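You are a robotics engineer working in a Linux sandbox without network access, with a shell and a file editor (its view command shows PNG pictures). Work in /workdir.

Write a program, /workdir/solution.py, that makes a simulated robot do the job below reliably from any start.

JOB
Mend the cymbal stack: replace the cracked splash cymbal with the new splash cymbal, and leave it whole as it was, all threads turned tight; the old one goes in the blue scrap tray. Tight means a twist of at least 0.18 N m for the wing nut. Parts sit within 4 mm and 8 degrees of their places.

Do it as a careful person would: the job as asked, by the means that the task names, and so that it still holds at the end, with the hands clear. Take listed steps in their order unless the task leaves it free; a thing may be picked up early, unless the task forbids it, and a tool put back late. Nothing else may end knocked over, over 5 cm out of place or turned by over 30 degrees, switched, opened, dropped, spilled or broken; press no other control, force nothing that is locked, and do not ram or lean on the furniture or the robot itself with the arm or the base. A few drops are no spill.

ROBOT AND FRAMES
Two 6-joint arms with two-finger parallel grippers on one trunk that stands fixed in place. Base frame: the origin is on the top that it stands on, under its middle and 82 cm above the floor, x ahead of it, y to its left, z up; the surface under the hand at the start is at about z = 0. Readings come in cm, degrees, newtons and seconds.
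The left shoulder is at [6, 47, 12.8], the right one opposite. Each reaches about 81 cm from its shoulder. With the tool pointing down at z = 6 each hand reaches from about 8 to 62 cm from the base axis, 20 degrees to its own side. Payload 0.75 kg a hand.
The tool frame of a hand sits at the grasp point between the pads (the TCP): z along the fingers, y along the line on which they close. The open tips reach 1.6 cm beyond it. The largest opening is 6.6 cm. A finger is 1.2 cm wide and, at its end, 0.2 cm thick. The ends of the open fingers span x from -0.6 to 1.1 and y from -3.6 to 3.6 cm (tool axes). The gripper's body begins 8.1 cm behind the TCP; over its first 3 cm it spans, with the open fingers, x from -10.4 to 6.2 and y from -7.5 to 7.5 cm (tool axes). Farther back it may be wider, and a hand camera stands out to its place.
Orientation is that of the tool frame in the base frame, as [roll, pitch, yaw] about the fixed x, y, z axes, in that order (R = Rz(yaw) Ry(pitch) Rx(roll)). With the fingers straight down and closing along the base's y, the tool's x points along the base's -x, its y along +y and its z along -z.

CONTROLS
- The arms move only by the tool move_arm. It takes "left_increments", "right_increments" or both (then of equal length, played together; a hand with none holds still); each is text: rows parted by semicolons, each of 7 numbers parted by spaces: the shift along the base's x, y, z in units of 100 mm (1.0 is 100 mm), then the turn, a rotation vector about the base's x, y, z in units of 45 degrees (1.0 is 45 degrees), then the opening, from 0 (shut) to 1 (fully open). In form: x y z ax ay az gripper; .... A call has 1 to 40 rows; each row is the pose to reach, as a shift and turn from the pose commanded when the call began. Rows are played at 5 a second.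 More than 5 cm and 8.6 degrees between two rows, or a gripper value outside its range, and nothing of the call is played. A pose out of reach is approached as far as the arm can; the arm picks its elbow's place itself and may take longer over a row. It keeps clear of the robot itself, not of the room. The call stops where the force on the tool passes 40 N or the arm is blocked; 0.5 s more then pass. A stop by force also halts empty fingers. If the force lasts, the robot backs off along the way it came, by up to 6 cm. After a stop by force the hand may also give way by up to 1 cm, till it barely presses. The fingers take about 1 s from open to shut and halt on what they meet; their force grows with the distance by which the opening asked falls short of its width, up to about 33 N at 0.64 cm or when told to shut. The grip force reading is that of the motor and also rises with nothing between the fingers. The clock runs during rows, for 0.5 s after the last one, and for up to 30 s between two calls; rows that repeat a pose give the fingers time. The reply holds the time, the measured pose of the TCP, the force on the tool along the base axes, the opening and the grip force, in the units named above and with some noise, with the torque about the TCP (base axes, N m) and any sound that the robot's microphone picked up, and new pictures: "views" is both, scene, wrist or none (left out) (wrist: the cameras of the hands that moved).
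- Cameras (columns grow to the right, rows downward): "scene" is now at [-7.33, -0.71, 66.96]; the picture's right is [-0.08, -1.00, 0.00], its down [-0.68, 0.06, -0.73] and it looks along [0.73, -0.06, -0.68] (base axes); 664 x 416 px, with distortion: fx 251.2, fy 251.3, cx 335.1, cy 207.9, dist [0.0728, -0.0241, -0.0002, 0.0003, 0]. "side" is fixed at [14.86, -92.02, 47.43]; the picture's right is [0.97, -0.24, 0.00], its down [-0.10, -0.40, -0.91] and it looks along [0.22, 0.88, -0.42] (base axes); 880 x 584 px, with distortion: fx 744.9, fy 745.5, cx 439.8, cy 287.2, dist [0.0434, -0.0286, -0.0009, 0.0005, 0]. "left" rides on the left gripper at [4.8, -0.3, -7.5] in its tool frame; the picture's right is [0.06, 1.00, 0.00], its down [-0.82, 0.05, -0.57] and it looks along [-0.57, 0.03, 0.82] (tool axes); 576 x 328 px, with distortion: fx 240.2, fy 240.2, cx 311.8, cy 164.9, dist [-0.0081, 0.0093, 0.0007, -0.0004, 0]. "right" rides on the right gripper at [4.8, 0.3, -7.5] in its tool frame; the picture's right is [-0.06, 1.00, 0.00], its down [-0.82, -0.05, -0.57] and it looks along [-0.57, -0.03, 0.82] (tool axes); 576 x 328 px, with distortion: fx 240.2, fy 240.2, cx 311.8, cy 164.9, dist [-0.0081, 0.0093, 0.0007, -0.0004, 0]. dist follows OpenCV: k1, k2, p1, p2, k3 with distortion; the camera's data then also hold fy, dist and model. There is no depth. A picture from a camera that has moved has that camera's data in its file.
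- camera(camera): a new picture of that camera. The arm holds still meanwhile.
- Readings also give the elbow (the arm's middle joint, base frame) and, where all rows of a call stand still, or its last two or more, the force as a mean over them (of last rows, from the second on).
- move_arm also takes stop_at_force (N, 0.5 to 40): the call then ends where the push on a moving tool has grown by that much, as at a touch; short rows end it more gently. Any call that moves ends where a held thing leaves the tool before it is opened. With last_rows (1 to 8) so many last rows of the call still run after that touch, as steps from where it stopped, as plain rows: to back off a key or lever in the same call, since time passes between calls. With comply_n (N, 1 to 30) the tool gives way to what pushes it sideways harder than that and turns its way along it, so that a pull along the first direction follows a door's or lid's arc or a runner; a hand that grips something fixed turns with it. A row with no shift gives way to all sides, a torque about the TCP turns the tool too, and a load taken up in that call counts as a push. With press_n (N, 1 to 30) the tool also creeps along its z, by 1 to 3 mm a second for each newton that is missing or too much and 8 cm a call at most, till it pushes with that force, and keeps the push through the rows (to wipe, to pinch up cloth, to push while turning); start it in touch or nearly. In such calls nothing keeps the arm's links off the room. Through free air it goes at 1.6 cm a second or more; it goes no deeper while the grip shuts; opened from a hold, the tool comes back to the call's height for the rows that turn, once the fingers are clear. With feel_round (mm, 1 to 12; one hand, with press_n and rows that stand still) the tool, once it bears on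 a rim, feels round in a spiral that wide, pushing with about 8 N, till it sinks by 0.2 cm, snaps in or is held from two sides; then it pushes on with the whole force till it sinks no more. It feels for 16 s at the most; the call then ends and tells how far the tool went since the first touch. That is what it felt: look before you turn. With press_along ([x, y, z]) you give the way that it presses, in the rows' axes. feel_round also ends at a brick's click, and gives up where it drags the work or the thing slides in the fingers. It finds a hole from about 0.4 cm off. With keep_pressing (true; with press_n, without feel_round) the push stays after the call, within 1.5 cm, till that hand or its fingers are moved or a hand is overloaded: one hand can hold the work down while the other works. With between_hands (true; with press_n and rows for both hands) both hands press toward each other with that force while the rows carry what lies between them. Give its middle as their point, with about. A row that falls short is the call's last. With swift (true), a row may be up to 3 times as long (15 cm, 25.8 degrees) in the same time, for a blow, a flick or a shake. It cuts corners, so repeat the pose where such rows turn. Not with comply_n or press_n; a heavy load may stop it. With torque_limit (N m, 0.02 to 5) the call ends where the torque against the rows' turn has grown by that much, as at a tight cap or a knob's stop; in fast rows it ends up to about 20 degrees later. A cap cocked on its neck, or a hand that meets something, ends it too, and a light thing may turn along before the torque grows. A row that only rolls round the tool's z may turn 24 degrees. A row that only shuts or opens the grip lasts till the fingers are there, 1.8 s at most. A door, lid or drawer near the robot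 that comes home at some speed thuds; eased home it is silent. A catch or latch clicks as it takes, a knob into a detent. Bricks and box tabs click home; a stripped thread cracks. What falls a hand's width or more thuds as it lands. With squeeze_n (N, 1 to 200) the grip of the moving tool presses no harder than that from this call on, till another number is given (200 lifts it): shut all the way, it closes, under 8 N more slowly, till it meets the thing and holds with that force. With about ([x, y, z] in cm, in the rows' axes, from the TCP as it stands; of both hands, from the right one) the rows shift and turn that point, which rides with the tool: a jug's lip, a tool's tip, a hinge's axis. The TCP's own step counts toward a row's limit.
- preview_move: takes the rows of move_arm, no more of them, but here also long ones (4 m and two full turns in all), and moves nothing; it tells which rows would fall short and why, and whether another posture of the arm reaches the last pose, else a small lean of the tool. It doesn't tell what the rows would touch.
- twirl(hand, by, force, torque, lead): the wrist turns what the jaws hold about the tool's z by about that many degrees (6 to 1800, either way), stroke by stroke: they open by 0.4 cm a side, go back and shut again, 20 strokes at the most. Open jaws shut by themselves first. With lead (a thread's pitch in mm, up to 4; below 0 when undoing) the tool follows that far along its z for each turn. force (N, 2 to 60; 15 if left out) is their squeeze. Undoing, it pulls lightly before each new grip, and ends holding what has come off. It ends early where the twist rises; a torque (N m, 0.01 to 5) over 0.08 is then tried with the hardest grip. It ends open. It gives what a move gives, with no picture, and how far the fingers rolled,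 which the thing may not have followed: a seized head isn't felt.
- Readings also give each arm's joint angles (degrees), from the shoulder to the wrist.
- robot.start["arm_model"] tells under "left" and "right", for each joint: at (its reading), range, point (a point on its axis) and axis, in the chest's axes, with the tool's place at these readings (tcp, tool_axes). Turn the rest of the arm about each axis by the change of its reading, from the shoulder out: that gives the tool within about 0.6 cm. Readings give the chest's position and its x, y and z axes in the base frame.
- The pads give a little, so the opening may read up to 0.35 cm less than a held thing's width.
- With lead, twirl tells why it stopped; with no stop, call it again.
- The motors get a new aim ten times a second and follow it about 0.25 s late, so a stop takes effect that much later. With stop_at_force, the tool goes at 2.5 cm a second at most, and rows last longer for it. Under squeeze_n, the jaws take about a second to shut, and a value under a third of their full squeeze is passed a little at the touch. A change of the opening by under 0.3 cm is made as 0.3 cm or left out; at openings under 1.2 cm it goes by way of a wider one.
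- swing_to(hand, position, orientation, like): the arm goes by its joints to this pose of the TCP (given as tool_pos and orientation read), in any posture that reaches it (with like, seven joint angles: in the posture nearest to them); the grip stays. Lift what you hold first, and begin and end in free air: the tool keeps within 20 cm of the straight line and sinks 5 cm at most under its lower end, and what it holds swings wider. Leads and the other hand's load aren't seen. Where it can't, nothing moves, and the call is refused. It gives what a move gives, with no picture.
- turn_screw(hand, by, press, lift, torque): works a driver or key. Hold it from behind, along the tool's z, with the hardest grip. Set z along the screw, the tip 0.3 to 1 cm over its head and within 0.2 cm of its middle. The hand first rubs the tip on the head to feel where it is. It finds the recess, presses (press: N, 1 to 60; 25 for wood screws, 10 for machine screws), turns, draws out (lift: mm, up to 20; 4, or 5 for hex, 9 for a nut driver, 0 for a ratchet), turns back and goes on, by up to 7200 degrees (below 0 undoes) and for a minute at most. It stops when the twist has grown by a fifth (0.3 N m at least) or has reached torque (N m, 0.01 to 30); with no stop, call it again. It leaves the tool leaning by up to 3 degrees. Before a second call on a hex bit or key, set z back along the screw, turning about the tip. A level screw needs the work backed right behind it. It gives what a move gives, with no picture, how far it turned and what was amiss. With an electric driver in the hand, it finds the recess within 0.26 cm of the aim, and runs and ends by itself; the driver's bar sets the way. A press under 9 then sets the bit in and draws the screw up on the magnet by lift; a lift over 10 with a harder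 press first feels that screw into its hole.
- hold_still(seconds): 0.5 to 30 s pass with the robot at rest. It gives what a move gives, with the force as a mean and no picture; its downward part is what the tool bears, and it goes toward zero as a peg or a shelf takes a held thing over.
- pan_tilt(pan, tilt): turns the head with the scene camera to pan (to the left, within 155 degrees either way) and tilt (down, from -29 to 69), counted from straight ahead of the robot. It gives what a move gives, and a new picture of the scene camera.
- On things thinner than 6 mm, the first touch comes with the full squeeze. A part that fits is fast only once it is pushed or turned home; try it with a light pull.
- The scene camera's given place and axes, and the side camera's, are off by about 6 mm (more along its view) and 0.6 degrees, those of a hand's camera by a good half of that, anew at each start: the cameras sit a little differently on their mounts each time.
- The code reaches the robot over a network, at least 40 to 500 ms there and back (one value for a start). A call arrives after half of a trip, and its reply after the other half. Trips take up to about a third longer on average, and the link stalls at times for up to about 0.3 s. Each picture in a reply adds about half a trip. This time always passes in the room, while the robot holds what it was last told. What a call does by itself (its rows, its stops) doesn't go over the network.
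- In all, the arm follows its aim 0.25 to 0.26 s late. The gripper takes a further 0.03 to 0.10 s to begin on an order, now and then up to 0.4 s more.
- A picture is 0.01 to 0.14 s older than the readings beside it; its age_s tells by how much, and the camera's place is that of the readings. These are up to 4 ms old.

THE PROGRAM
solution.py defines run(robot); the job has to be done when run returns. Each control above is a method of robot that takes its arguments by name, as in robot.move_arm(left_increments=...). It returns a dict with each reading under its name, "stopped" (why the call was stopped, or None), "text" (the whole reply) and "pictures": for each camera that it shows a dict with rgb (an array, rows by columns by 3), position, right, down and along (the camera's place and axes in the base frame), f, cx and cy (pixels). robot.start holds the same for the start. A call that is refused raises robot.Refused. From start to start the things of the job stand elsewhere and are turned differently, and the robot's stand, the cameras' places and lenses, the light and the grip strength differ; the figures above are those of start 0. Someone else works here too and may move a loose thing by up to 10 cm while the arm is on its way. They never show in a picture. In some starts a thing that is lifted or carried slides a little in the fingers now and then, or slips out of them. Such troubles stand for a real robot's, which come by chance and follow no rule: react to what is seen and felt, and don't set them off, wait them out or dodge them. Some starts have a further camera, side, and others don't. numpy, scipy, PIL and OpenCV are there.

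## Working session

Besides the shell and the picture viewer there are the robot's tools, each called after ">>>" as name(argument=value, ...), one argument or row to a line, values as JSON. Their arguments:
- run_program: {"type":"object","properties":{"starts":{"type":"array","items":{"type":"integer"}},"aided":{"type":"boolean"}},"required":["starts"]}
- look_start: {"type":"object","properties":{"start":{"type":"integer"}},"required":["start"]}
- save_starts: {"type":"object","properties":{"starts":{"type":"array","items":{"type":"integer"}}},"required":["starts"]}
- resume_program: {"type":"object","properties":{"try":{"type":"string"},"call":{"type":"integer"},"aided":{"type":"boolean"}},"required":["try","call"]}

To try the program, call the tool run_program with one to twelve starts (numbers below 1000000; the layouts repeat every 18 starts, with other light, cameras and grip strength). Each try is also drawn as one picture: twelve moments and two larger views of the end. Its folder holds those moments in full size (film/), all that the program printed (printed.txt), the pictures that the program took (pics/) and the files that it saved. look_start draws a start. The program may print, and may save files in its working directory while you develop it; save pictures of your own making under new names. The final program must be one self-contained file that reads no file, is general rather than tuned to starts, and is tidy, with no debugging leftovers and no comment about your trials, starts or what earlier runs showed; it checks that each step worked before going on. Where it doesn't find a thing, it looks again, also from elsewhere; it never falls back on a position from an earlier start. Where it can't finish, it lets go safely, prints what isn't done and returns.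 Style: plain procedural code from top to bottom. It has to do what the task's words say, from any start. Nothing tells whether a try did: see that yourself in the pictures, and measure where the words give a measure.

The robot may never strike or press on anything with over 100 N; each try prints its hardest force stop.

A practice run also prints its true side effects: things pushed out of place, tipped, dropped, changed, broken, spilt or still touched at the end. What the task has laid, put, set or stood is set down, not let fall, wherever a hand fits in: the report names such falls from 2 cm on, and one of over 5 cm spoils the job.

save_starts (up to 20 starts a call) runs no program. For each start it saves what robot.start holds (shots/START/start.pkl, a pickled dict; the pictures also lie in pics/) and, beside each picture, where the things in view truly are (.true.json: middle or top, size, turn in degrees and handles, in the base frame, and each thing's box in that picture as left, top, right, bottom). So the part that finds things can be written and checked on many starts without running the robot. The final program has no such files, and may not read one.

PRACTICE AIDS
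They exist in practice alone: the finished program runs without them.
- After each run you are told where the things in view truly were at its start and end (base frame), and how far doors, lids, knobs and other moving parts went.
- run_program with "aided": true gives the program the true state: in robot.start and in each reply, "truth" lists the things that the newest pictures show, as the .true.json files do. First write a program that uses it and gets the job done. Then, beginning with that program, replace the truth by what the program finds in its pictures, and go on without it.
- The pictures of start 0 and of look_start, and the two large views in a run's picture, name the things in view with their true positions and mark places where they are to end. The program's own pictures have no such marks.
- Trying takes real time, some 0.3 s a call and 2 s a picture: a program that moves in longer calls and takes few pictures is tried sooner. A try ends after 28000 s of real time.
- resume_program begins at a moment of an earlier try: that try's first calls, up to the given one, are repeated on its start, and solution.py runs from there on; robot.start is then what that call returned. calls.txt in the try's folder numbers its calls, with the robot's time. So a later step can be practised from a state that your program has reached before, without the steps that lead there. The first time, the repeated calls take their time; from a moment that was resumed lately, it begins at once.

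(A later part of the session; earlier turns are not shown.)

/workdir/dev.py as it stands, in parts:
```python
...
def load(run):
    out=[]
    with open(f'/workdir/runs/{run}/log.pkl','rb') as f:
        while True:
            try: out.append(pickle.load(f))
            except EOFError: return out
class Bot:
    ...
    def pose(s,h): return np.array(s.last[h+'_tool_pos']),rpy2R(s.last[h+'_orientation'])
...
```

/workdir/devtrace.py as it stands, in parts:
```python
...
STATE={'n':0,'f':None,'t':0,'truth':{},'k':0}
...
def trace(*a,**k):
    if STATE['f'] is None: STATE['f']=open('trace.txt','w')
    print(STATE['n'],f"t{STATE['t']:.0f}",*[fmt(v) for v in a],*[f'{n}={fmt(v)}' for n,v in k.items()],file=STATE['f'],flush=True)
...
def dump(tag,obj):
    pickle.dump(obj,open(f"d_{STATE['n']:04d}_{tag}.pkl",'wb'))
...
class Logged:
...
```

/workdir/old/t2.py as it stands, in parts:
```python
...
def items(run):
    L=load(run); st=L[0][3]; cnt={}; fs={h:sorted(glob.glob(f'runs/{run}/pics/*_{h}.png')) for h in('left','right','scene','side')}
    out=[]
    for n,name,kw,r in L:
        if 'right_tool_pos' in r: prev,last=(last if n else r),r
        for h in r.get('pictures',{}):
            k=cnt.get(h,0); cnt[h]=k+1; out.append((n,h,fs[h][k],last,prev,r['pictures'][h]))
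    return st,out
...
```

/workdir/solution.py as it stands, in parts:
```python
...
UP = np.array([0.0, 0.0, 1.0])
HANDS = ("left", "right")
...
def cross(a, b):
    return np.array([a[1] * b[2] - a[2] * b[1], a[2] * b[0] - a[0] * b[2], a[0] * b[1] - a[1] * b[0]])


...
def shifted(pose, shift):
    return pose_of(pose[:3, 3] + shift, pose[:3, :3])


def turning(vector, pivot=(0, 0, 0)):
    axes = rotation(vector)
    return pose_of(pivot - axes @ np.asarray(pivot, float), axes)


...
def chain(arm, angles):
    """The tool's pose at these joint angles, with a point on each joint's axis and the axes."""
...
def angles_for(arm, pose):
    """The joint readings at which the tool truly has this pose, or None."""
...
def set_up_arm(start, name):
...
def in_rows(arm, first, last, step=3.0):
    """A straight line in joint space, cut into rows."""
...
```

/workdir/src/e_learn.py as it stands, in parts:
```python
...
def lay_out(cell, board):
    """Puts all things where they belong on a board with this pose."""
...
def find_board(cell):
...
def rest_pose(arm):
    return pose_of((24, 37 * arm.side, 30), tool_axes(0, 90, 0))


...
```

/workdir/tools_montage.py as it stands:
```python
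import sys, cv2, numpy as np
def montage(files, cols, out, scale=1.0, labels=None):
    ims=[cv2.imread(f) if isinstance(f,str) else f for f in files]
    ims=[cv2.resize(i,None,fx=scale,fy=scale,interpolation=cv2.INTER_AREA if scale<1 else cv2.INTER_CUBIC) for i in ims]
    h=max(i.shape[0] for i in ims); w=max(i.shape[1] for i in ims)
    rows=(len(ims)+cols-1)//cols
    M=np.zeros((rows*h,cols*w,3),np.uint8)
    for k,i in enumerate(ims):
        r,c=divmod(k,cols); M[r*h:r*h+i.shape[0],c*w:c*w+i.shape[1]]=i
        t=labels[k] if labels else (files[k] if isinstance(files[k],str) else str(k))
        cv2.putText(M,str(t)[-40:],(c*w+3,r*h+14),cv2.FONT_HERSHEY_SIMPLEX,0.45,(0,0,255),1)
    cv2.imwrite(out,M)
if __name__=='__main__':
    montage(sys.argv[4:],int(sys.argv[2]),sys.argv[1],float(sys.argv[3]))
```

```bash
cd /workdir && cat src/d_see.py src/e_learn.py x1.py devtrace.py build.py
```

```text
# ------------------------------------------------------------------------------------ seeing

def given_pose(picture):
    return pose_of(picture["position"], axes_from(picture["along"], np.asarray(picture["right"], float)))


def view_of(picture, pose):
    shade = picture["rgb"].astype(np.float32) / 255
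    return SimpleNamespace(
        pose=pose, focal=np.array([picture["f"], picture.get("fy", picture["f"])]),
        middle=np.array([picture["cx"], picture["cy"]]), lens=np.asarray(picture.get("dist", np.zeros(5)), float),
        shade=cv2.GaussianBlur(shade, (0, 0), 0.7), light=cv2.GaussianBlur(shade ** 2.2, (0, 0), 0.7),
        covered=np.zeros(shade.shape[:2], np.uint8))


def project(view, points):
    x, y, z = np.moveaxis(carry(inverse(view.pose), points), -1, 0)
    x, y = x / np.maximum(z, 0.01), y / np.maximum(z, 0.01)
    k1, k2, p1, p2, k3 = view.lens
    r2 = np.minimum(x * x + y * y, 3.0)
    scale = 1 + r2 * (k1 + r2 * (k2 + r2 * k3))
    bent = [x * scale + 2 * p1 * x * y + p2 * (r2 + 2 * x * x), y * scale + p1 * (r2 + 2 * y * y) + 2 * p2 * x * y]
    return np.stack(bent, axis=-1) * view.focal + view.middle


def ray_through(view, pixel):
    flat = cv2.undistortPoints(((np.asarray(pixel, float) - view.middle) / view.focal).reshape(1, 1, 2),
                               np.eye(3), view.lens)
    return view.pose[:3, :3] @ unit(np.r_[flat.ravel(), 1])


def point_at_height(view, pixel, height):
    ray = ray_through(view, pixel)
    return view.pose[:3, 3] + ray * (height - view.pose[2, 3]) / ray[2]


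def cover(view, points, margin):
    """Marks the part of the picture that these points span as not to be used."""
    points = points[carry(inverse(view.pose), points)[:, 2] > 0.8]
    if len(points) > 2:
        hull = cv2.convexHull(np.clip(project(view, points), -3000, 3000).round().astype(np.int32))
        cv2.fillConvexPoly(view.covered, hull, 1)
        cv2.polylines(view.covered, [hull], True, 1, 2 * margin)


def cover_robot(cell, view, own=None):
    for arm in cell.arms.values():
        tool = true_tool(arm)
        for side in (1, -1):
            cover(view, carry(tool, finger_points(arm.width, side)), 4 if arm is own else 2)
        if arm is not own:
            cover(view, carry(tool, HAND_POINTS[:20]), 2)
            cover(view, carry(tool, HAND_POINTS[20:]), 2)
            joints = chain(arm, arm.angles)[1]
            box = 3.0 * np.array(list(product((-1, 1), repeat=3)))
            for first, last in ((1, 2), (2, 4)):
                cover(view, np.vstack([joints[first] + box, joints[last] + box]), 2)


def look(cell, name):
    """A new picture, with the camera's true pose as well as it is known."""
    picture = cell.robot.camera(camera=name)["pictures"][name]
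    arm = cell.arms.get(name)
    if arm:
        read = given_pose(picture) @ inverse(arm.mount)
        miss = difference(read, chain(arm, arm.angles)[0])
        slope = jacobian(arm, arm.angles)
        arm.angles = arm.angles + np.linalg.solve(slope.T @ slope + 0.01 * np.eye(6), slope.T @ miss)
        view = view_of(picture, true_camera(arm, arm.angles, arm.errors))
        view.angles = arm.angles
    else:
        view = view_of(picture, cell.head_error @ given_pose(picture))
    cover_robot(cell, view, arm)
    return view


def sample(image, pixels):
    flat = pixels.reshape(-1, 2).astype(np.float32)
    padded = np.vstack([flat, np.zeros((-len(flat) % 1000, 2), np.float32)]).reshape(-1, 1000, 2)
    values = cv2.remap(image, padded, None, cv2.INTER_LINEAR, borderMode=cv2.BORDER_CONSTANT)
    return values.reshape(len(padded) * 1000, -1)[:len(flat)].reshape(*pixels.shape[:-1], -1)


def in_sight(view, points):
    pixels = project(view, points)
    size = np.array(view.covered.shape[::-1])
    seen = ((pixels > 3) & (pixels < size - 4)).all(axis=-1) & (carry(inverse(view.pose), points)[..., 2] > 1)
    columns, rows = np.moveaxis(np.clip(pixels, 0, size - 1).round().astype(int), -1, 0)
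    return seen & (view.covered[rows, columns] == 0)


# An outline is an array of points on edges, each paired with a point a little farther along.

def ring(pose, radius, height=0.0, count=90):
    angles = np.linspace(0, 2 * np.pi, count, endpoint=False)[:, None] + [0, 0.01 / radius]
    return carry(pose, np.stack([radius * np.cos(angles), radius * np.sin(angles), height + 0 * angles], axis=-1))


def segment(first, last, count):
    first, last = np.asarray(first, float), np.asarray(last, float)
    shares = (np.arange(count)[:, None] + 0.5) / count + [0, 0.01 / np.linalg.norm(last - first)]
    return first + shares[..., None] * (last - first)


def rectangle(pose, size, height, count, corner=0.0):
    x, y = size[0] / 2, size[1] / 2
    sides = [segment((x * s, (corner - y) * s, height), (x * s, (y - corner) * s, height), count) for s in (1, -1)]
    sides += [segment(((x - corner) * s, y * s, height), ((corner - x) * s, y * s, height), count) for s in (1, -1)]
    return carry(pose, np.vstack(sides))


def behind_disc(eye, points, pose, radius):
    eye, points = carry(inverse(pose), eye), carry(inverse(pose), points)
    share = -eye[2] / (points[:, 2] - eye[2] + 1e-9)
    hits = eye + share[:, None] * (points - eye)
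    return (share > 0) & (share < 0.99) & (np.hypot(hits[:, 0], hits[:, 1]) < radius)


def unhidden(cell, view, outline, but=None):
    """Drops the points that lie behind a cymbal or another round part."""
    seen = np.ones(len(outline), bool)
    for part in cell.parts.values():
        pose = pose_now(cell, part)
        if pose is not None and part is not but:
            seen &= ~behind_disc(view.pose[:3, 3], outline[:, 0], pose, part.radius)
            seen &= ~behind_disc(view.pose[:3, 3], outline[:, 0], pose @ pose_of(UP * 0.7 * part.height),
                                 min(part.radius, 3.2))
    return outline[seen]


def pose_now(cell, part):
    holder = next((arm for arm in cell.arms.values() if arm.held is part), None)
    return true_tool(holder) @ part.in_hand if holder else part.pose


def pixels_and_normals(view, outline):
    pixels = project(view, outline)
    along = pixels[..., 1, :] - pixels[..., 0, :]
    along /= np.linalg.norm(along, axis=-1, keepdims=True) + 1e-12
    return pixels[..., 0, :], along[..., ::-1] * [1, -1]


def edge_directions(view, blur):
    """Per pixel, the doubled direction of the edge there, as a vector of length up to 1."""
    tone = cv2.GaussianBlur(np.log(view.shade + 0.08), (0, 0), blur)
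    gx, gy = cv2.Sobel(tone, -1, 1, 0) / 8, cv2.Sobel(tone, -1, 0, 1) / 8
    energy = (gx * gx + gy * gy).sum(axis=2)
    gain = np.minimum(np.sqrt(energy) * blur / 0.12, 1) / (energy + 1e-9) * (view.covered == 0)
    return np.dstack([(gx * gx - gy * gy).sum(axis=2) * gain, 2 * (gx * gy).sum(axis=2) * gain]).astype(np.float32)


def agreement(field, pixels, normals):
    """How well outlines (along the last axis) lie on edges of their own direction."""
    found = sample(field, pixels)
    x, y = normals[..., 0], normals[..., 1]
    along = found[..., 0] * (x * x - y * y) + found[..., 1] * 2 * x * y
    return (along + along * along / (np.linalg.norm(found, axis=-1) + 1e-6) - 0.5 * np.linalg.norm(found, axis=-1)).sum(-1)


def moved_points(points, changes, pivot):
    """The points after each of many small motions."""
    turns = np.radians(changes[:, 3:]).reshape(-1, *[1] * (points.ndim - 1), 3)
    once = np.cross(turns, points - pivot)
    return points + changes[:, :3].reshape(turns.shape) + once + np.cross(turns, once) / 2


def search_outline(view, outline, spread, pivot):
    """The motion, among many likely ones, that lays the outline best on the picture's edges."""
    chance = np.random.default_rng(0)
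    outline = outline[::max(1, len(outline) // 160)]
    root = np.linalg.cholesky(spread + 1e-8 * np.eye(6))
    draws = chance.normal(size=(2500, 6)) * 1.2
    for blur, width in ((3.5, 0.35), (2.5, 0.18), (2.0, 0.08), (1.5, 0)):
        scores = agreement(edge_directions(view, blur),
                           *pixels_and_normals(view, moved_points(outline, draws @ root.T, pivot)))
        best = draws[np.argsort(0.1 * (draws ** 2).sum(axis=1) - scores)[:25]]
        draws = np.vstack([best, np.repeat(best, 24, axis=0) + chance.normal(size=(600, 6)) * width])
    return root @ best[0]


def nearest_edges(view, pixels, normals, reach):
    """The offset along each normal to the best edge within reach, and that edge's contrast."""
    offsets = np.arange(-reach - 1, reach + 1.01, 0.5)
    line = pixels[:, None] + offsets[:, None] * normals[:, None]
    beside = normals[:, None, ::-1] * [1, -1]
    light = sum(sample(view.light, line + k * beside) for k in (-1.2, 0, 1.2)) / 3
    steps = np.linalg.norm(light[:, 2:] - light[:, :-2], axis=2)
    contrast = steps / (np.linalg.norm(light[:, 1:-1], axis=2) + 0.02)
    peak = (steps[:, 1:-1] >= steps[:, :-2]) & (steps[:, 1:-1] >= steps[:, 2:])
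    merit = peak * (np.minimum(contrast, 0.2) + 0.1 * contrast)[:, 1:-1] * np.exp(-0.5 * (offsets[2:-2] / reach) ** 2)
    best, rows = merit.argmax(axis=1) + 1, np.arange(len(pixels))
    a, b, c = steps[rows, best - 1], steps[rows, best], steps[rows, best + 1]
    fine = np.clip(0.25 * (a - c) / np.minimum(a - 2 * b + c, -1e-9), -0.5, 0.5)
    return offsets[best + 1] + fine, contrast[rows, best] * (merit.max(axis=1) > 0)


def fit_outline(view, outline, spread, pivot, search=True):
    """Moves the outline onto the picture's edges; spread is the covariance of likely motions.

    Returns the motion, the information that the picture gives on it, and the share and the
    number of the visible points that then lie on an edge.
    """
    change = search_outline(view, outline, spread, pivot) if search and len(outline) else np.zeros(6)
    prior = np.linalg.inv(spread + 1e-8 * np.eye(6))
    for reach, tolerance in ((5, 2.0), (4, 1.5), (3, 1.0), (2, 0.6), (2, 0.4), (2, 0.4), (2, 0.4)):
        moved = carry(nudge(change, pivot), outline)
        moved = moved[in_sight(view, moved[:, 0])]
        if len(moved) < 12:
            return SimpleNamespace(motion=np.eye(4), information=np.zeros((6, 6)), share=0.0, count=0)
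        pixels, normals = pixels_and_normals(view, moved)
        offsets, contrast = nearest_edges(view, pixels, normals, reach)
        nudged = project(view, moved_points(moved[:, 0], 1e-3 * np.eye(6), pivot + change[:3]))
        slope = ((nudged - pixels) * normals).sum(axis=2).T / 1e-3
        step = np.zeros(6)
        for _ in range(4):
            weights = np.minimum(contrast / 0.1, 1) ** 2 / (1 + ((offsets - slope @ step) / tolerance) ** 2) / tolerance
            information = slope.T @ (weights[:, None] * slope)
            step = np.linalg.solve(information + prior, slope.T @ (weights * offsets) - prior @ change)
        change = change + step
    on_edge = (np.abs(offsets) < 0.9) & (contrast > 0.05)
    return SimpleNamespace(motion=nudge(change, pivot), information=information, share=on_edge.mean(),
                           count=on_edge.sum())


def spread_of(*sizes):
    return np.diag(np.array(sizes, float) ** 2)


# ----------------------------------------------------- finding the board, learning the arms' errors

def cymbal(name, shape, pose):
    hull = np.vstack([ring(np.eye(4), shape.radius, 0, 16)[:, 0], ring(np.eye(4), shape.radius / 2, shape.height, 8)[:, 0]])
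    return SimpleNamespace(name=name, pose=pose, hull=hull, is_cymbal=True, **vars(shape))


def on_board(cell, x, y, z):
    return cell.board @ pose_of((x, y, z))


def lay_out(cell, board):
    """Puts all things where they belong on a board with this pose."""
    cell.board = board
    cell.tray = on_board(cell, *TRAY_MIDDLE, 0)
    cell.parts = {part.name: part for part in (
        cymbal("bell cymbal", BELL, on_board(cell, 0, 0, BELL_RIM)),
        cymbal("cracked splash", SPLASH, on_board(cell, 0, 0, SPLASH_RIM)),
        cymbal("new splash", SPLASH, on_board(cell, *NEW_PEG, NEW_RIM)))}


def mat_outline(cell):
    return rectangle(on_board(cell, *MAT_MIDDLE, 0), MAT_SIZE, MAT_TOP - 0.08, 28)


def tray_outline(cell):
    return rectangle(cell.tray, (TRAY_WIDTH, TRAY_WIDTH), TRAY_TOP, 15, 2.0)


def landmarks(cell, view):
    """The edges of the mat and the rims of the cymbals that rest at known places."""
    mat = mat_outline(cell)
    mat = mat[~behind_disc(view.pose[:3, 3], mat[:, 0], cell.tray @ pose_of(UP * TRAY_TOP), 13.5)]
    rims = [ring(part.pose, part.radius) for part in cell.parts.values() if part.is_cymbal and part.pose is not None]
    return unhidden(cell, view, np.vstack([mat] + rims))


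def find_board_in(cell, view):
    """Looks for the stack's two rims on a grid of places, then for the board's turn about them."""
    field = edge_directions(view, 2.0)
    rims = np.vstack([ring(np.eye(4), BELL.radius, BELL_RIM, 30), ring(np.eye(4), SPLASH.radius, SPLASH_RIM, 30)])
    places = np.array(list(product(np.arange(12, 60, 0.7), np.arange(-35, 35, 0.7), [0.0])))
    scores = agreement(field, *pixels_and_normals(view, rims + places[:, None, None]))
    guesses = []
    for _ in range(4):
        place = places[scores.argmax()]
        scores[np.linalg.norm(places - place, axis=1) < 4] = -np.inf
        for yaw in np.arange(-45, 45, 1.0):
            lay_out(cell, pose_of(place, rotation(UP * yaw)))
            guesses.append((agreement(field, *pixels_and_normals(view, landmarks(cell, view))), cell.board))
    lay_out(cell, max(guesses, key=lambda guess: guess[0])[1])
    fit = fit_outline(view, landmarks(cell, view), spread_of(0.6, 0.6, 0.6, 0.6, 0.6, 1.0), cell.board[:3, 3])
    if fit.share < 0.6 or fit.count < 150:
        return False
    seen = fit.motion @ cell.board
    lay_out(cell, pose_of(seen[:3, 3] * [1, 1, 0], axes_from(UP, seen[:3, 0])))
    cell.head_error = cell.board @ inverse(seen) @ cell.head_error
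    view.pose = cell.board @ inverse(seen) @ view.pose
    return True


def find_board(cell):
    for pan, tilt in ((0, 55), (15, 50), (-15, 50), (0, 42), (0, 65)):
        take_readings(cell, cell.robot.pan_tilt(pan=pan, tilt=tilt))
        cell.head_error = np.eye(4)
        view = look(cell, "scene")
        cell.mast_top = view.pose[:3, 3] - [2, 0, 0]
        if find_board_in(cell, view):
            return view
    raise Unfinished("the cymbal stack was not found")


def camera_slope(arm, angles, pivot):
    """How the camera moves with each of the arm's errors, as a motion about the pivot."""
    back = inverse(true_camera(arm, angles, arm.errors))
    return np.column_stack([change_of(true_camera(arm, angles, arm.errors + 1e-3 * e) @ back, pivot) / 1e-3
                            for e in np.eye(len(ERROR_SIZE))])


# What a single picture's pose may differ by from the arm's model.
JITTER = spread_of(0.04, 0.04, 0.04, 0.08, 0.08, 0.08)


def refit_errors(arm):
    for _ in range(3):
        information, pull = np.diag(ERROR_SIZE ** -2.0), -arm.errors / ERROR_SIZE ** 2
        for angles, camera, pivot, weight in arm.sightings:
            miss = change_of(camera @ inverse(true_camera(arm, angles, arm.errors)), pivot)
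            slope = camera_slope(arm, angles, pivot)
            trust = 1 / (1 + miss @ weight @ miss / 40) if len(arm.sightings) > 3 else 1
            information += trust * slope.T @ weight @ slope
            pull += trust * slope.T @ weight @ miss
        arm.errors, arm.spread = arm.errors + np.linalg.solve(information, pull), np.linalg.inv(information)


def learn_from(cell, arm, view):
    """Fits a hand camera's picture to the landmarks and improves the arm's model with it."""
    pivot = true_tool(arm, view.angles)[:3, 3]
    slope = camera_slope(arm, view.angles, pivot)
    spread = slope @ arm.spread @ slope.T + 16 * JITTER
    for stage in range(2):
        fit = fit_outline(view, landmarks(cell, view), spread * (1, 4)[stage], pivot, search=stage == 0)
        if fit.share < 0.65 or fit.count < 80:
            view.pose = true_camera(arm, view.angles, arm.errors)
            print("rejected", fit.share, fit.count)  #dev
            return False
        view.pose = inverse(fit.motion) @ view.pose
    weight = np.linalg.inv(np.linalg.inv(fit.information + 1e-3 * np.eye(6)) + JITTER)
    trace("learn", arm.name, miss=change_of(view.pose @ inverse(true_camera(arm, view.angles, arm.errors)), pivot), share=fit.share, count=fit.count)  #dev
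    arm.sightings.append((view.angles, view.pose, pivot, weight))
    refit_errors(arm)
    return True


def aimed_at(target, axes, distance, aside=20.0):
    """The tool pose with these axes whose camera sees the target above the fingertips."""
    sight = axes @ [-np.sin(np.radians(aside)), 0, np.cos(np.radians(aside))]
    return pose_of(target - distance * sight - axes @ [4.8, 0, -7.5], axes)


def rest_pose(arm):
    return pose_of((24, 37 * arm.side, 30), tool_axes(0, 90, 0))


def learn_arm(cell, arm):
    """Looks at the cymbals from many postures, like those that the work needs."""
    stack = on_board(cell, 0, 0, 7)[:3, 3]
    outward = azimuth_of(stack - arm.points[0])
    inward = -90 * arm.side
    beside = on_board(cell, *(NEW_PEG if arm.side > 0 else (0, -8)), 5)[:3, 3]
    stations = [(stack, (outward, 75, 0), 30), (stack, (outward, 85, 100), 22), (stack, (outward, 85, -100), 22),
                (stack, (inward, 55, 90), 24), (stack, (inward, 30, 90 * -arm.side), 28),
                (beside, (inward, 40, 90 * -arm.side), 26), (beside, (inward, 45, 90 * arm.side), 24),
                (stack, (inward, 35, 90 * arm.side), 24), (stack, (outward, 60, 160), 24),
                (stack, (outward + 40 * arm.side, 65, 0), 22)]
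    for target, (azimuth, pitch, roll), distance in stations:
        for farther, lean in product((0, 4, 8), (0, -12, 12, -25)):
            pose = aimed_at(target, tool_axes(azimuth, pitch + lean, roll), distance + farther)
            angles = angles_for(arm, pose)
            if angles is not None and clearance(cell, arm, angles) > 3.5:
                travel(cell, arm, pose)
                learn_from(cell, arm, look(cell, arm.name))
                break
    if len(arm.sightings) < 5:
        raise Unfinished(f"the {arm.name} hand's camera does not make out the cymbals")


def begin(robot):
    robot=Logged(robot)
    cell = SimpleNamespace(robot=robot, arms={name: set_up_arm(robot.start, name) for name in HANDS})
    take_readings(cell, robot.start)
    for arm in cell.arms.values():
        glide(cell, arm, shifted(true_tool(arm), UP * max(0, 28 - true_tool(arm)[2, 3])), rest_pose(arm), step=3.0)
    view=find_board(cell)
    trace('board',cell.board[:3,3],azimuth_of(cell.board[:3,0]),cell.head_error[:3,3],rotation_vector(cell.head_error))
    snap('board',view,project(view,landmarks(cell,view)[:,0]))
    return cell
def run(robot):
    cell=begin(robot)
    for arm in cell.arms.values():
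        learn_arm(cell,arm)
        trace('errors',arm.errors); trace('sd',np.sqrt(np.diag(arm.spread)))
        chance=np.random.default_rng(0)
        for axes,off in((tool_axes(0,70,0),(0,0,18)),(tool_axes(-90*arm.side,15,-90*arm.side),(0,12*arm.side,16))):
            for k in range(6):
                pose=pose_of(on_board(cell,*off)[:3,3]+chance.normal(0,.7,3),axes)
                if k==0: travel(cell,arm,pose)
                else: glide(cell,arm,pose)
                trace('glide',difference(pose,true_tool(arm)),arm.sag)
                trace('settle',settle(cell,arm,pose),difference(pose,true_tool(arm)))
            view=look(cell,arm.name); view.shade=view.shade*(1-.3*view.covered[...,None])+.3*view.covered[...,None]*np.float32([0,1,0]); snap('mask',view,project(view,landmarks(cell,view)[:,0]))
        travel(cell,arm,rest_pose(arm))
import pickle, copy, numpy as np, cv2
np.set_printoptions(precision=2,suppress=True,linewidth=200)
__all__=['trace','Logged','truth_of','snap','dump']
STATE={'n':0,'f':None,'t':0,'truth':{},'k':0}
def fmt(v):
    if isinstance(v,np.ndarray): return np.array2string(v.astype(float),precision=2,suppress_small=True,max_line_width=400).replace('\n','')
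    if isinstance(v,(float,np.floating)): return f'{v:.2f}'
    return str(v)
def trace(*a,**k):
    if STATE['f'] is None: STATE['f']=open('trace.txt','w')
    print(STATE['n'],f"t{STATE['t']:.0f}",*[fmt(v) for v in a],*[f'{n}={fmt(v)}' for n,v in k.items()],file=STATE['f'],flush=True)
def truth_of(name): return STATE['truth'].get(name)
def dump(tag,obj):
    pickle.dump(obj,open(f"d_{STATE['n']:04d}_{tag}.pkl",'wb'))
def snap(tag,view,pixels=None):
    im=(np.clip(view.shade,0,1)[:,:,::-1]*255).astype(np.uint8); im=cv2.resize(im,None,fx=2,fy=2,interpolation=cv2.INTER_CUBIC)
    if pixels is not None:
        for u,v in np.reshape(pixels,(-1,2)):
            if abs(u)<3000 and abs(v)<3000: cv2.circle(im,(int(round(2*u+.5)),int(round(2*v+.5))),1,(255,0,255),-1)
    STATE['k']+=1; cv2.imwrite(f"s_{STATE['n']:04d}_{STATE['k']}_{tag}.jpg",im)
class Logged:
    def __init__(s,robot):
        s._r=robot; s.start=robot.start; s.Refused=robot.Refused
        s._f=open('log.pkl','wb'); s._dump('start',{},robot.start)
    def _dump(s,name,kw,r):
        d={k:v for k,v in r.items() if k!='pictures'}
        d['pictures']={c:{a:b for a,b in p.items() if a!='rgb'} for c,p in r.get('pictures',{}).items()}
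        STATE['t']=r.get('time_s',STATE['t'])
        if r.get('pictures'):
            for t in r.get('truth') or []: STATE['truth'][t['name']]=t
        if r.get('stopped'): trace('STOPPED',name,r['stopped'])
        extra=[l for l in r['text'].splitlines() if not l.startswith(('left_','right_','chest','head','time_s','taken','left joints allow','right joints allow'))]
        if extra and not r.get('stopped'): trace('TEXT',name,' | '.join(extra)[:400])
        pickle.dump((STATE['n'],name,kw,d),s._f); s._f.flush()
    def __getattr__(s,name):
        def call(**kw):
            STATE['n']+=1
            r=getattr(s._r,name)(**kw); s._dump(name,kw,r); return r
        return call
"""build.py job.py [final]: joins src/a..y and the given run part into solution.py"""
import sys, glob, re
parts=[open(f).read() for f in sorted(glob.glob('/workdir/src/[a-y]_*.py'))]+[open(sys.argv[1]).read()]
text=''.join(parts)
if len(sys.argv)>2:
    text=''.join(l for l in text.splitlines(True) if not l.rstrip().endswith('#dev'))
else:
    text=text.replace('import numpy as np\n','import numpy as np\nimport sys; sys.path.insert(0,"/workdir")\nfrom devtrace import *\n',1)
open('/workdir/solution.py' if len(sys.argv)<4 else sys.argv[3],'w').write(text)
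```

```bash
cd /workdir && python3 build.py x1.py && python3 -c "import ast;ast.parse(open('solution.py').read())"
```

```text
(no output)
```

>>> run_program(
  starts=[4,0],
)

```text
start 4: the program ran to its end; ended at 327 s after 219 calls; force stops 0; side effects: none; picture: runs/007_start4/film.png
truly, at the start (base frame, cm): new splash cymbal middle [29.3, 26.0, 5.4], turned -90.0 degrees; bell cymbal middle [28.3, 0.0, 10.0], turned -90.0 degrees; wing nut middle [28.3, 0.0, 12.4], turned -90.0 degrees; cracked splash cymbal middle [28.3, 0.0, 7.2], turned -90.0 degrees; scrap top [25.8, -25.0, 1.2], turned -90.0 degrees; cymbal stand middle [28.3, 0.0, 6.9], turned -90.0 degrees; cymbal leaflet middle [52.8, 3.2, 13.3], turned -92.0 degrees; cymbal board middle [25.8, -0.5, 3.8], turned -90.0 degrees; blue scrap tray middle [25.8, -25.0, 2.2], turned -90.0 degrees
truly, at the end (base frame, cm): new splash cymbal middle [29.3, 26.0, 5.4], turned -90.0 degrees; bell cymbal middle [28.3, 0.0, 10.0], turned -90.0 degrees; wing nut middle [28.3, 0.0, 12.4], turned -90.0 degrees; cracked splash cymbal middle [28.3, 0.0, 7.2], turned -90.0 degrees; scrap top [25.8, -25.0, 1.2], turned -90.0 degrees; blue scrap tray middle [25.8, -25.0, 2.2], turned -90.0 degrees

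start 0: the program crashed; ended at 0 s after 0 calls; force stops 0; side effects: none; picture: runs/007_start0/film.png
truly, at the start (base frame, cm): new splash cymbal middle [39.3, 16.0, 5.4], turned -90.0 degrees; bell cymbal middle [38.3, -10.0, 10.0], turned -90.0 degrees; wing nut middle [38.3, -10.0, 12.4], turned -90.0 degrees; cracked splash cymbal middle [38.3, -10.0, 7.2], turned -90.0 degrees; scrap top [35.8, -35.0, 1.2], turned -90.0 degrees; blue scrap tray middle [35.8, -35.0, 2.2], turned -90.0 degrees; cymbal stand middle [38.3, -10.0, 6.9], turned -90.0 degrees; cymbal board middle [35.8, -10.5, 3.8], turned -90.0 degrees; cymbal leaflet middle [61.7, -15.8, 13.3], turned -88.0 degrees
truly, at the end (base frame, cm): new splash cymbal middle [39.3, 16.0, 5.4], turned -90.0 degrees; bell cymbal middle [38.3, -10.0, 10.0], turned -90.0 degrees; wing nut middle [38.3, -10.0, 12.4], turned -90.0 degrees; cracked splash cymbal middle [38.3, -10.0, 7.2], turned -90.0 degrees; scrap top [35.8, -35.0, 1.2], turned -90.0 degrees; blue scrap tray middle [35.8, -35.0, 2.2], turned -90.0 degrees; cymbal stand middle [38.3, -10.0, 6.9], turned -90.0 degrees; cymbal board middle [35.8, -10.5, 3.8], turned -90.0 degrees; cymbal leaflet middle [61.7, -15.8, 13.3], turned -88.0 degrees
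Traceback (most recent call last):
  File "solution.py", line 822, in run
    cell=begin(robot)
  File "solution.py", line 816, in begin
    glide(cell, arm, shifted(true_tool(arm), UP * max(0, 28 - true_tool(arm)[2, 3])), rest_pose(arm), step=3.0)
    ~~~~~^^^^^^^^^^^^^^^^^^^^^^^^^^^^^^^^^^^^^^^^^^^^^^^^^^^^^^^^^^^^^^^^^^^^^^^^^^^^^^^^^^^^^^^^^^^^^^^^^^^^^^
  File "solution.py", line 281, in glide
    return play(cell, arm, line_of(arm, poses, step), opening, free, **options)
                           ~~~~~~~^^^^^^^^^^^^^^^^^^
  File "solution.py", line 276, in line_of
    raise Unfinished(f"the {arm.name} arm cannot follow a line that the step needs")
<run_path>.Unfinished: the left arm cannot follow a line that the step needs
```

```bash
cd /workdir && cat runs/007_start4/trace.txt | cut -c1-220; cat runs/007_start4/printed.txt; ls runs/007_start4
```

```text
4 t7 board [30.4   0.57  0.  ] 0.12 [0.   0.   0.46] [-0.31  1.22 -0.  ]
6 t11 learn left miss=[ 1.83  0.73  0.1  -0.35 -0.95 -1.81] share=0.95 count=157
8 t16 learn left miss=[ 0.37 -0.    0.05 -0.26  0.26 -0.07] share=0.99 count=167
11 t25 learn left miss=[ 0.   -0.15 -0.03  0.28 -0.06 -0.01] share=0.96 count=163
14 t36 learn left miss=[ 0.1   0.02 -0.04 -0.08  0.38 -0.17] share=0.96 count=143
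17 t45 learn left miss=[ 0.04 -0.01  0.02  0.14 -0.05  0.1 ] share=0.89 count=126
19 t48 learn left miss=[ 0.08 -0.08 -0.05 -0.14 -0.08 -0.  ] share=0.90 count=166
22 t56 learn left miss=[ 0.03  0.01  0.02  0.06  0.06 -0.07] share=0.96 count=192
26 t71 learn left miss=[-0.   -0.02 -0.01  0.07  0.06 -0.07] share=0.92 count=129
28 t75 learn left miss=[-0.04  0.02  0.01  0.01 -0.15  0.09] share=0.99 count=164
31 t84 learn left miss=[ 0.01  0.02 -0.01 -0.04  0.03 -0.12] share=0.89 count=120
31 t84 errors [-0.13  0.03  0.11  0.05 -0.58 -1.98  1.85  0.56 -0.06 -0.06 -0.12  0.29 -0.04 -0.13 -0.18 -0.24  0.06]
31 t84 sd [0.06 0.08 0.07 0.04 0.07 0.35 0.05 0.04 0.07 0.06 0.06 0.02 0.04 0.06 0.04 0.04 0.34]
32 t86 glide [-0.03 -0.06  0.21 -0.27  0.04  0.24] [-0.06  0.04 -1.02  0.15  0.08  0.36]
34 t88 settle 0.05 [ 0.04  0.02 -0.01 -0.04 -0.11 -0.15]
35 t89 glide [-0.12  0.1   0.23  0.09  0.16  0.31] [-0.1  -0.08 -0.91  0.25  0.52  0.13]
43 t97 settle 0.18 [ 0.07 -0.13  0.1  -0.44 -0.15 -0.09]
44 t99 glide [ 0.03  0.13  0.12  0.01  0.01 -0.13] [-0.24 -0.4  -0.46  0.38  0.24 -0.07]
52 t107 settle 0.14 [-0.07  0.12 -0.01  0.23  0.22  0.08]
53 t108 glide [ 0.09 -0.24  0.11 -0.42  0.04  0.06] [-0.32  0.12 -1.24  0.48  0.36  0.09]
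60 t115 settle 0.02 [-0.01 -0.01  0.   -0.2   0.1   0.04]
61 t116 glide [ 0.04  0.09 -0.03  0.19 -0.14 -0.23] [-0.17 -0.39 -0.42  0.63  0.24 -0.04]
64 t119 settle 0.05 [-0.03  0.03  0.03  0.24  0.06 -0.02]
65 t120 glide [ 0.04 -0.1  -0.03  0.05  0.2   0.18] [-0.3   0.2  -1.41  0.48  0.6  -0.03]
73 t129 settle 0.07 [-0.04  0.02 -0.05  0.04  0.01  0.13]
75 t136 glide [-0.36  0.04 -0.87  1.2   0.14 -0.94] [-0.07  0.55 -0.63 -0.71  0.47 -0.15]
81 t142 settle 0.03 [-0.01 -0.02 -0.02 -0.14 -0.04 -0.13]
82 t143 glide [ 0.17 -0.    0.16 -0.36 -0.13  0.07] [-0.26  0.43 -0.77 -0.42  0.72 -0.55]
90 t151 settle 0.10 [ 0.09  0.02 -0.02 -0.05 -0.05  0.07]
91 t152 glide [-0.02  0.08 -0.12  0.32  0.16  0.28] [-0.15  0.37 -0.42 -0.72  0.11 -0.21]
95 t157 settle 0.04 [ 0.02 -0.03  0.02 -0.12  0.09  0.1 ]
96 t158 glide [-0.02  0.01 -0.13  0.18 -0.06 -0.3 ] [-0.16  0.59 -0.52 -0.84  0.49 -0.56]
100 t162 settle 0.05 [-0.02  0.04 -0.03  0.23  0.25 -0.07]
101 t163 glide [-0.    0.09 -0.1   0.32 -0.05  0.04] [-0.27  0.3  -0.59 -1.    0.09 -0.06]
107 t169 settle 0.06 [ 0.03  0.   -0.05  0.04 -0.37  0.02]
108 t170 glide [ 0.12  0.01  0.08 -0.14  0.01  0.1 ] [-0.2   0.35 -0.71 -0.53  0.4  -0.5 ]
110 t172 settle 0.02 [0.   0.01 0.02 0.06 0.23 0.08]
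114 t181 learn right miss=[ 2.46  1.17 -0.46 -1.47 -4.11 -0.87] share=0.83 count=164
116 t186 learn right miss=[-0.65  0.11  0.01 -0.75 -0.45 -0.15] share=0.99 count=144
119 t195 learn right miss=[-0.09 -0.07  0.06  0.01 -0.29  0.07] share=0.96 count=175
122 t203 learn right miss=[0.09 0.07 0.05 0.07 0.37 0.2 ] share=0.80 count=136
124 t206 learn right miss=[ 0.44 -0.11  0.09  0.1   0.2   1.39] share=0.71 count=135
126 t208 learn right miss=[-0.08  0.06  0.    0.09 -0.07 -0.34] share=0.77 count=124
129 t217 learn right miss=[-0.09  0.05  0.14 -0.22 -0.17  0.  ] share=0.88 count=117
131 t219 learn right miss=[ 0.11  0.02  0.06 -0.24 -0.07  0.41] share=0.80 count=151
134 t225 learn right miss=[ 0.05 -0.   -0.03 -0.02 -0.01 -0.06] share=1.00 count=159
136 t231 learn right miss=[ 0.03 -0.03 -0.06 -0.09 -0.02 -0.02] share=0.91 count=107
136 t231 errors [ 1.83  0.63 -1.08 -4.43 -0.01  2.46  1.99  0.64 -0.34 -0.59 -0.36 -0.05 -0.23  0.11 -0.01 -0.26  0.1 ]
136 t231 sd [0.11 0.16 0.13 0.05 0.08 0.36 0.11 0.06 0.08 0.12 0.1  0.02 0.03 0.06 0.04 0.05 0.34]
137 t234 glide [-0.06  0.13  0.28  0.48  0.26  0.19] [-0.08  0.23 -1.47  0.11  0.54 -0.17]
145 t242 settle 0.05 [-0.02  0.05  0.    0.01 -0.01  0.32]
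146 t243 glide [ 0.01 -0.15  0.26  0.13 -0.03 -0.11] [-0.18 -0.21 -0.79  0.15  0.51 -0.21]
154 t251 settle 0.12 [ 0.03 -0.1  -0.06 -0.32  0.14 -0.31]
155 t252 glide [ 0.04  0.14 -0.11 -0.15 -0.18  0.35] [-0.1   0.13 -1.25  0.09  0.44 -0.18]
162 t259 settle 0.03 [-0.02  0.    0.03  0.07 -0.04  0.15]
163 t261 glide [-0.12 -0.08 -0.18 -0.36 -0.11  0.1 ] [-0.01 -0.15 -0.8  -0.05  0.45  0.11]
164 t262 settle 0.04 [ 0.02 -0.01 -0.03 -0.02  0.38  0.07]
165 t263 glide [-0.02 -0.04 -0.3  -0.38  0.12 -0.03] [-0.17  0.22 -0.91  0.35  0.52 -0.18]
173 t271 settle 0.11 [ 0.09 -0.04  0.05 -0.02 -0.39 -0.05]
174 t272 glide [-0.12  0.18  0.18  0.23  0.13  0.11] [-0.    0.04 -1.32  0.29  0.53  0.13]
182 t280 settle 0.17 [-0.06 -0.12 -0.11 -0.22  0.22 -0.06]
184 t288 glide [-0.33 -0.03 -0.55 -0.95 -0.37  1.09] [-0.13  0.49 -0.6  -0.69  0.31 -0.32]
190 t294 settle 0.05 [ 0.03 -0.04  0.01  0.03 -0.05 -0.08]
191 t295 glide [ 0.14  0.03 -0.17 -0.34  0.35 -0.14] [-0.18  0.72 -0.78 -0.91  0.33 -0.07]
199 t303 settle 0.23 [ 0.21  0.05  0.07  0.29 -0.16 -0.53]
200 t304 glide [-0.1  -0.09 -0.17 -0.18  0.47  0.15] [-0.12  0.47 -0.7  -0.55  0.52 -0.36]
203 t307 settle 0.04 [-0.03 -0.    0.02 -0.14 -0.06 -0.01]
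204 t308 glide [-0.05  0.03 -0.44 -0.47  0.54  0.04] [-0.04  0.84 -0.81 -0.91  0.34 -0.14]
209 t314 settle 0.05 [ 0.   -0.02  0.04  0.22 -0.12  0.22]
210 t314 glide [ 0.07 -0.07 -0.07 -0.31 -0.01 -0.19] [-0.09  0.5  -0.81 -0.88 -0.03 -0.42]
212 t316 settle 0.03 [ 0.01 -0.02  0.01 -0.06 -0.29 -0.01]
213 t318 glide [ 0.06 -0.    0.01 -0.17  0.02 -0.39] [-0.09  0.31 -0.75 -0.55  0.1  -0.57]
217 t322 settle 0.04 [-0.03 -0.02 -0.    0.24  0.26  0.32]
calls.txt
film
film.png
log.pkl
pics
printed.txt
s_0004_1_board.jpg
s_0074_2_mask.jpg
s_0111_3_mask.jpg
s_0183_4_mask.jpg
s_0218_5_mask.jpg
solution.py
trace.txt
```

```bash
cd /workdir && python3 tools_montage.py v/m.png 2 0.7 runs/007_start4/s_0074_2_mask.jpg runs/007_start4/s_0111_3_mask.jpg runs/007_start4/s_0183_4_mask.jpg runs/007_start4/s_0218_5_mask.jpg
```

```text
(no output)
```

View /workdir/v/m.png

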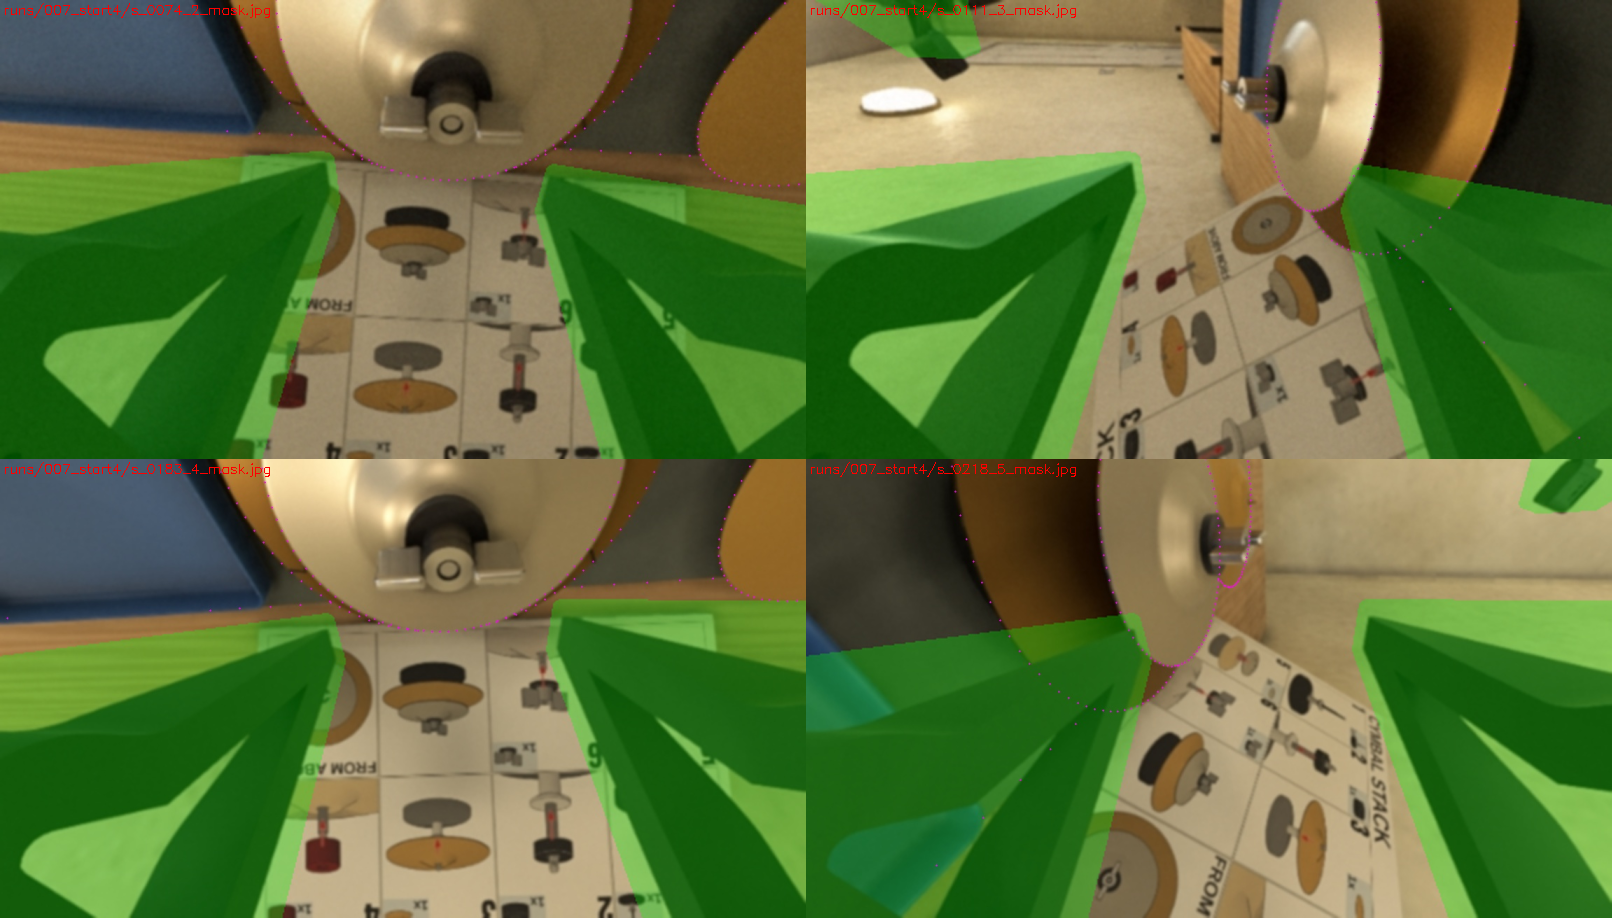

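View /workdir/runs/007_start4/s_0004_1_board.jpg

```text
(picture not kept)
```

```bash
cd /workdir && cat >> devtrace.py <<'EOF'
__all__+=['checkpoint','restore']
def checkpoint(cell,tag):
    d={k:v for k,v in vars(cell).items() if k not in('robot','reply')}
    pickle.dump((STATE['n'],d),open(f"c_{tag}.pkl",'wb')); trace('CHECKPOINT',tag)
def restore(robot,run,tag):
    from types import SimpleNamespace
    n,d=pickle.load(open(f"/workdir/runs/{run}/c_{tag}.pkl",'rb')); STATE['n']=n
    return SimpleNamespace(robot=Logged(robot),reply=robot.start,**d)
EOF
python3 - <<'EOF'
import re
p='/workdir/src/e_learn.py'; s=open(p).read()
old=s[s.index("    seen = fit.motion @ cell.board\n"):s.index("    return True\n\n\ndef find_board(cell)")]
new='''    seen = fit.motion @ cell.board
    levelling = turning(np.degrees(cross(seen[:3, 2], UP)), view.pose[:3, 3])
    cell.head_error = shifted(levelling, -UP * (levelling @ seen)[2, 3])
    lay_out(cell, cell.head_error @ seen)
    view.pose = cell.head_error @ view.pose
'''
s=s.replace(old,new); open(p,'w').write(s)
EOF
cat > /tmp/t.py <<'EOF'
import sys,pickle,numpy as np
sys.path.insert(0,'/workdir')
from solution import *
for k in range(18):
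    st=pickle.load(open(f'/workdir/shots/{k}/start.pkl','rb'))
    out=[]
    for n in HANDS:
        arm=set_up_arm(st,n); arm.angles=arm.command
        g=angles_for(arm,rest_pose(arm))
        P=np.array([chain(arm,q)[0][:3,3] for q in in_rows(arm,arm.angles,g)])
        out.append((np.round(st[n+'_tool_pos']),np.round(st[n+'_orientation']),P[:,2].min().round(1),P[:,0].max().round(1)))
    print(k,*out[0],*out[1])
print(arm.limits)
EOF
python3 build.py x1.py; python3 /tmp/t.py; head -5 runs/007_start4/calls.txt | cut -c1-200
```

```text
0 [29.  2. 26.] [180.  -0. 180.] 27.4 32.1 [ 35. -28.  28.] [-180.   -1. -180.] 28.7 33.6
1 [36. 34. 29.] [180.  -1. 180.] 29.2 33.6 [29. -2. 26.] [-179.   -0. -180.] 27.2 32.4
2 [33. 11. 26.] [179.  -1. 180.] 26.8 33.5 [ 33. -11.  26.] [-179.   -0. -180.] 26.9 33.5
3 [28.  8. 30.] [179.  -0. 180.] 30.0 29.6 [ 31. -17.  26.] [-179.   -1. -180.] 26.7 30.7
4 [33. 12. 26.] [179.  -0. 180.] 26.9 33.3 [ 33. -12.  26.] [-180.   -1. -180.] 26.8 33.0
5 [33. 13. 26.] [179.  -1. 180.] 26.8 32.7 [ 31. -16.  26.] [-179.   -0. -180.] 26.8 31.4
6 [31. 17. 26.] [179.  -0. 180.] 26.7 31.1 [ 31. -16.  26.] [-180.   -1. -180.] 26.8 31.3
7 [32. 15. 26.] [179.  -1. 180.] 26.8 31.6 [ 32. -15.  26.] [-179.   -0. -180.] 26.8 31.7
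8 [26. 12. 30.] [179.  -0. 180.] 30.0 28.2 [ 33. -13.  26.] [-179.   -1. -180.] 26.9 32.7
9 [27. 10. 29.] [179.  -0. 180.] 29.9 29.1 [ 32. -16.  28.] [-179.   -0. -180.] 28.7 31.4
10 [34.  8. 26.] [179.  -1. 180.] 27.0 34.7 [ 31. -17.  26.] [-179.   -0. -180.] 26.7 30.9
11 [33. 13. 26.] [179.  -1. 180.] 26.8 32.8 [ 27. -11.  29.] [-179.   -0. -180.] 30.0 28.5
12 [32. 16. 26.] [179.  -1. 180.] 26.8 31.6 [ 26. -13.  30.] [-179.   -0. -180.] 30.0 27.7
13 [32. 14. 26.] [179.  -0. 180.] 26.8 32.3 [ 32. -15.  28.] [-179.   -0. -180.] 29.3 31.7
14 [34. 24. 26.] [179.  -1. 180.] 26.8 33.1 [ 33. -12.  26.] [-179.   -0. -180.] 26.8 33.2
15 [34.  8. 26.] [179.  -0. 180.] 27.0 34.5 [ 31. -17.  26.] [-180.   -1. -180.] 26.7 30.9
16 [34.  9. 26.] [179.  -0. 180.] 26.9 34.2 [ 34. -24.  26.] [-179.   -1. -180.] 26.9 32.9
17 [30. 19. 26.] [179.  -1. 180.] 26.7 29.7 [34. -9. 26.] [-179.   -0. -180.] 27.0 34.4
[[-175.  175.]
 [-104.   70.]
 [   2.  178.]
 [-175.  175.]
 [-105.  126.]
 [-175.  175.]]
1 3.0 s move_arm
2 5.9 s move_arm
3 7.0 s pan_tilt
4 7.2 s camera
5 11.2 s move_arm
```

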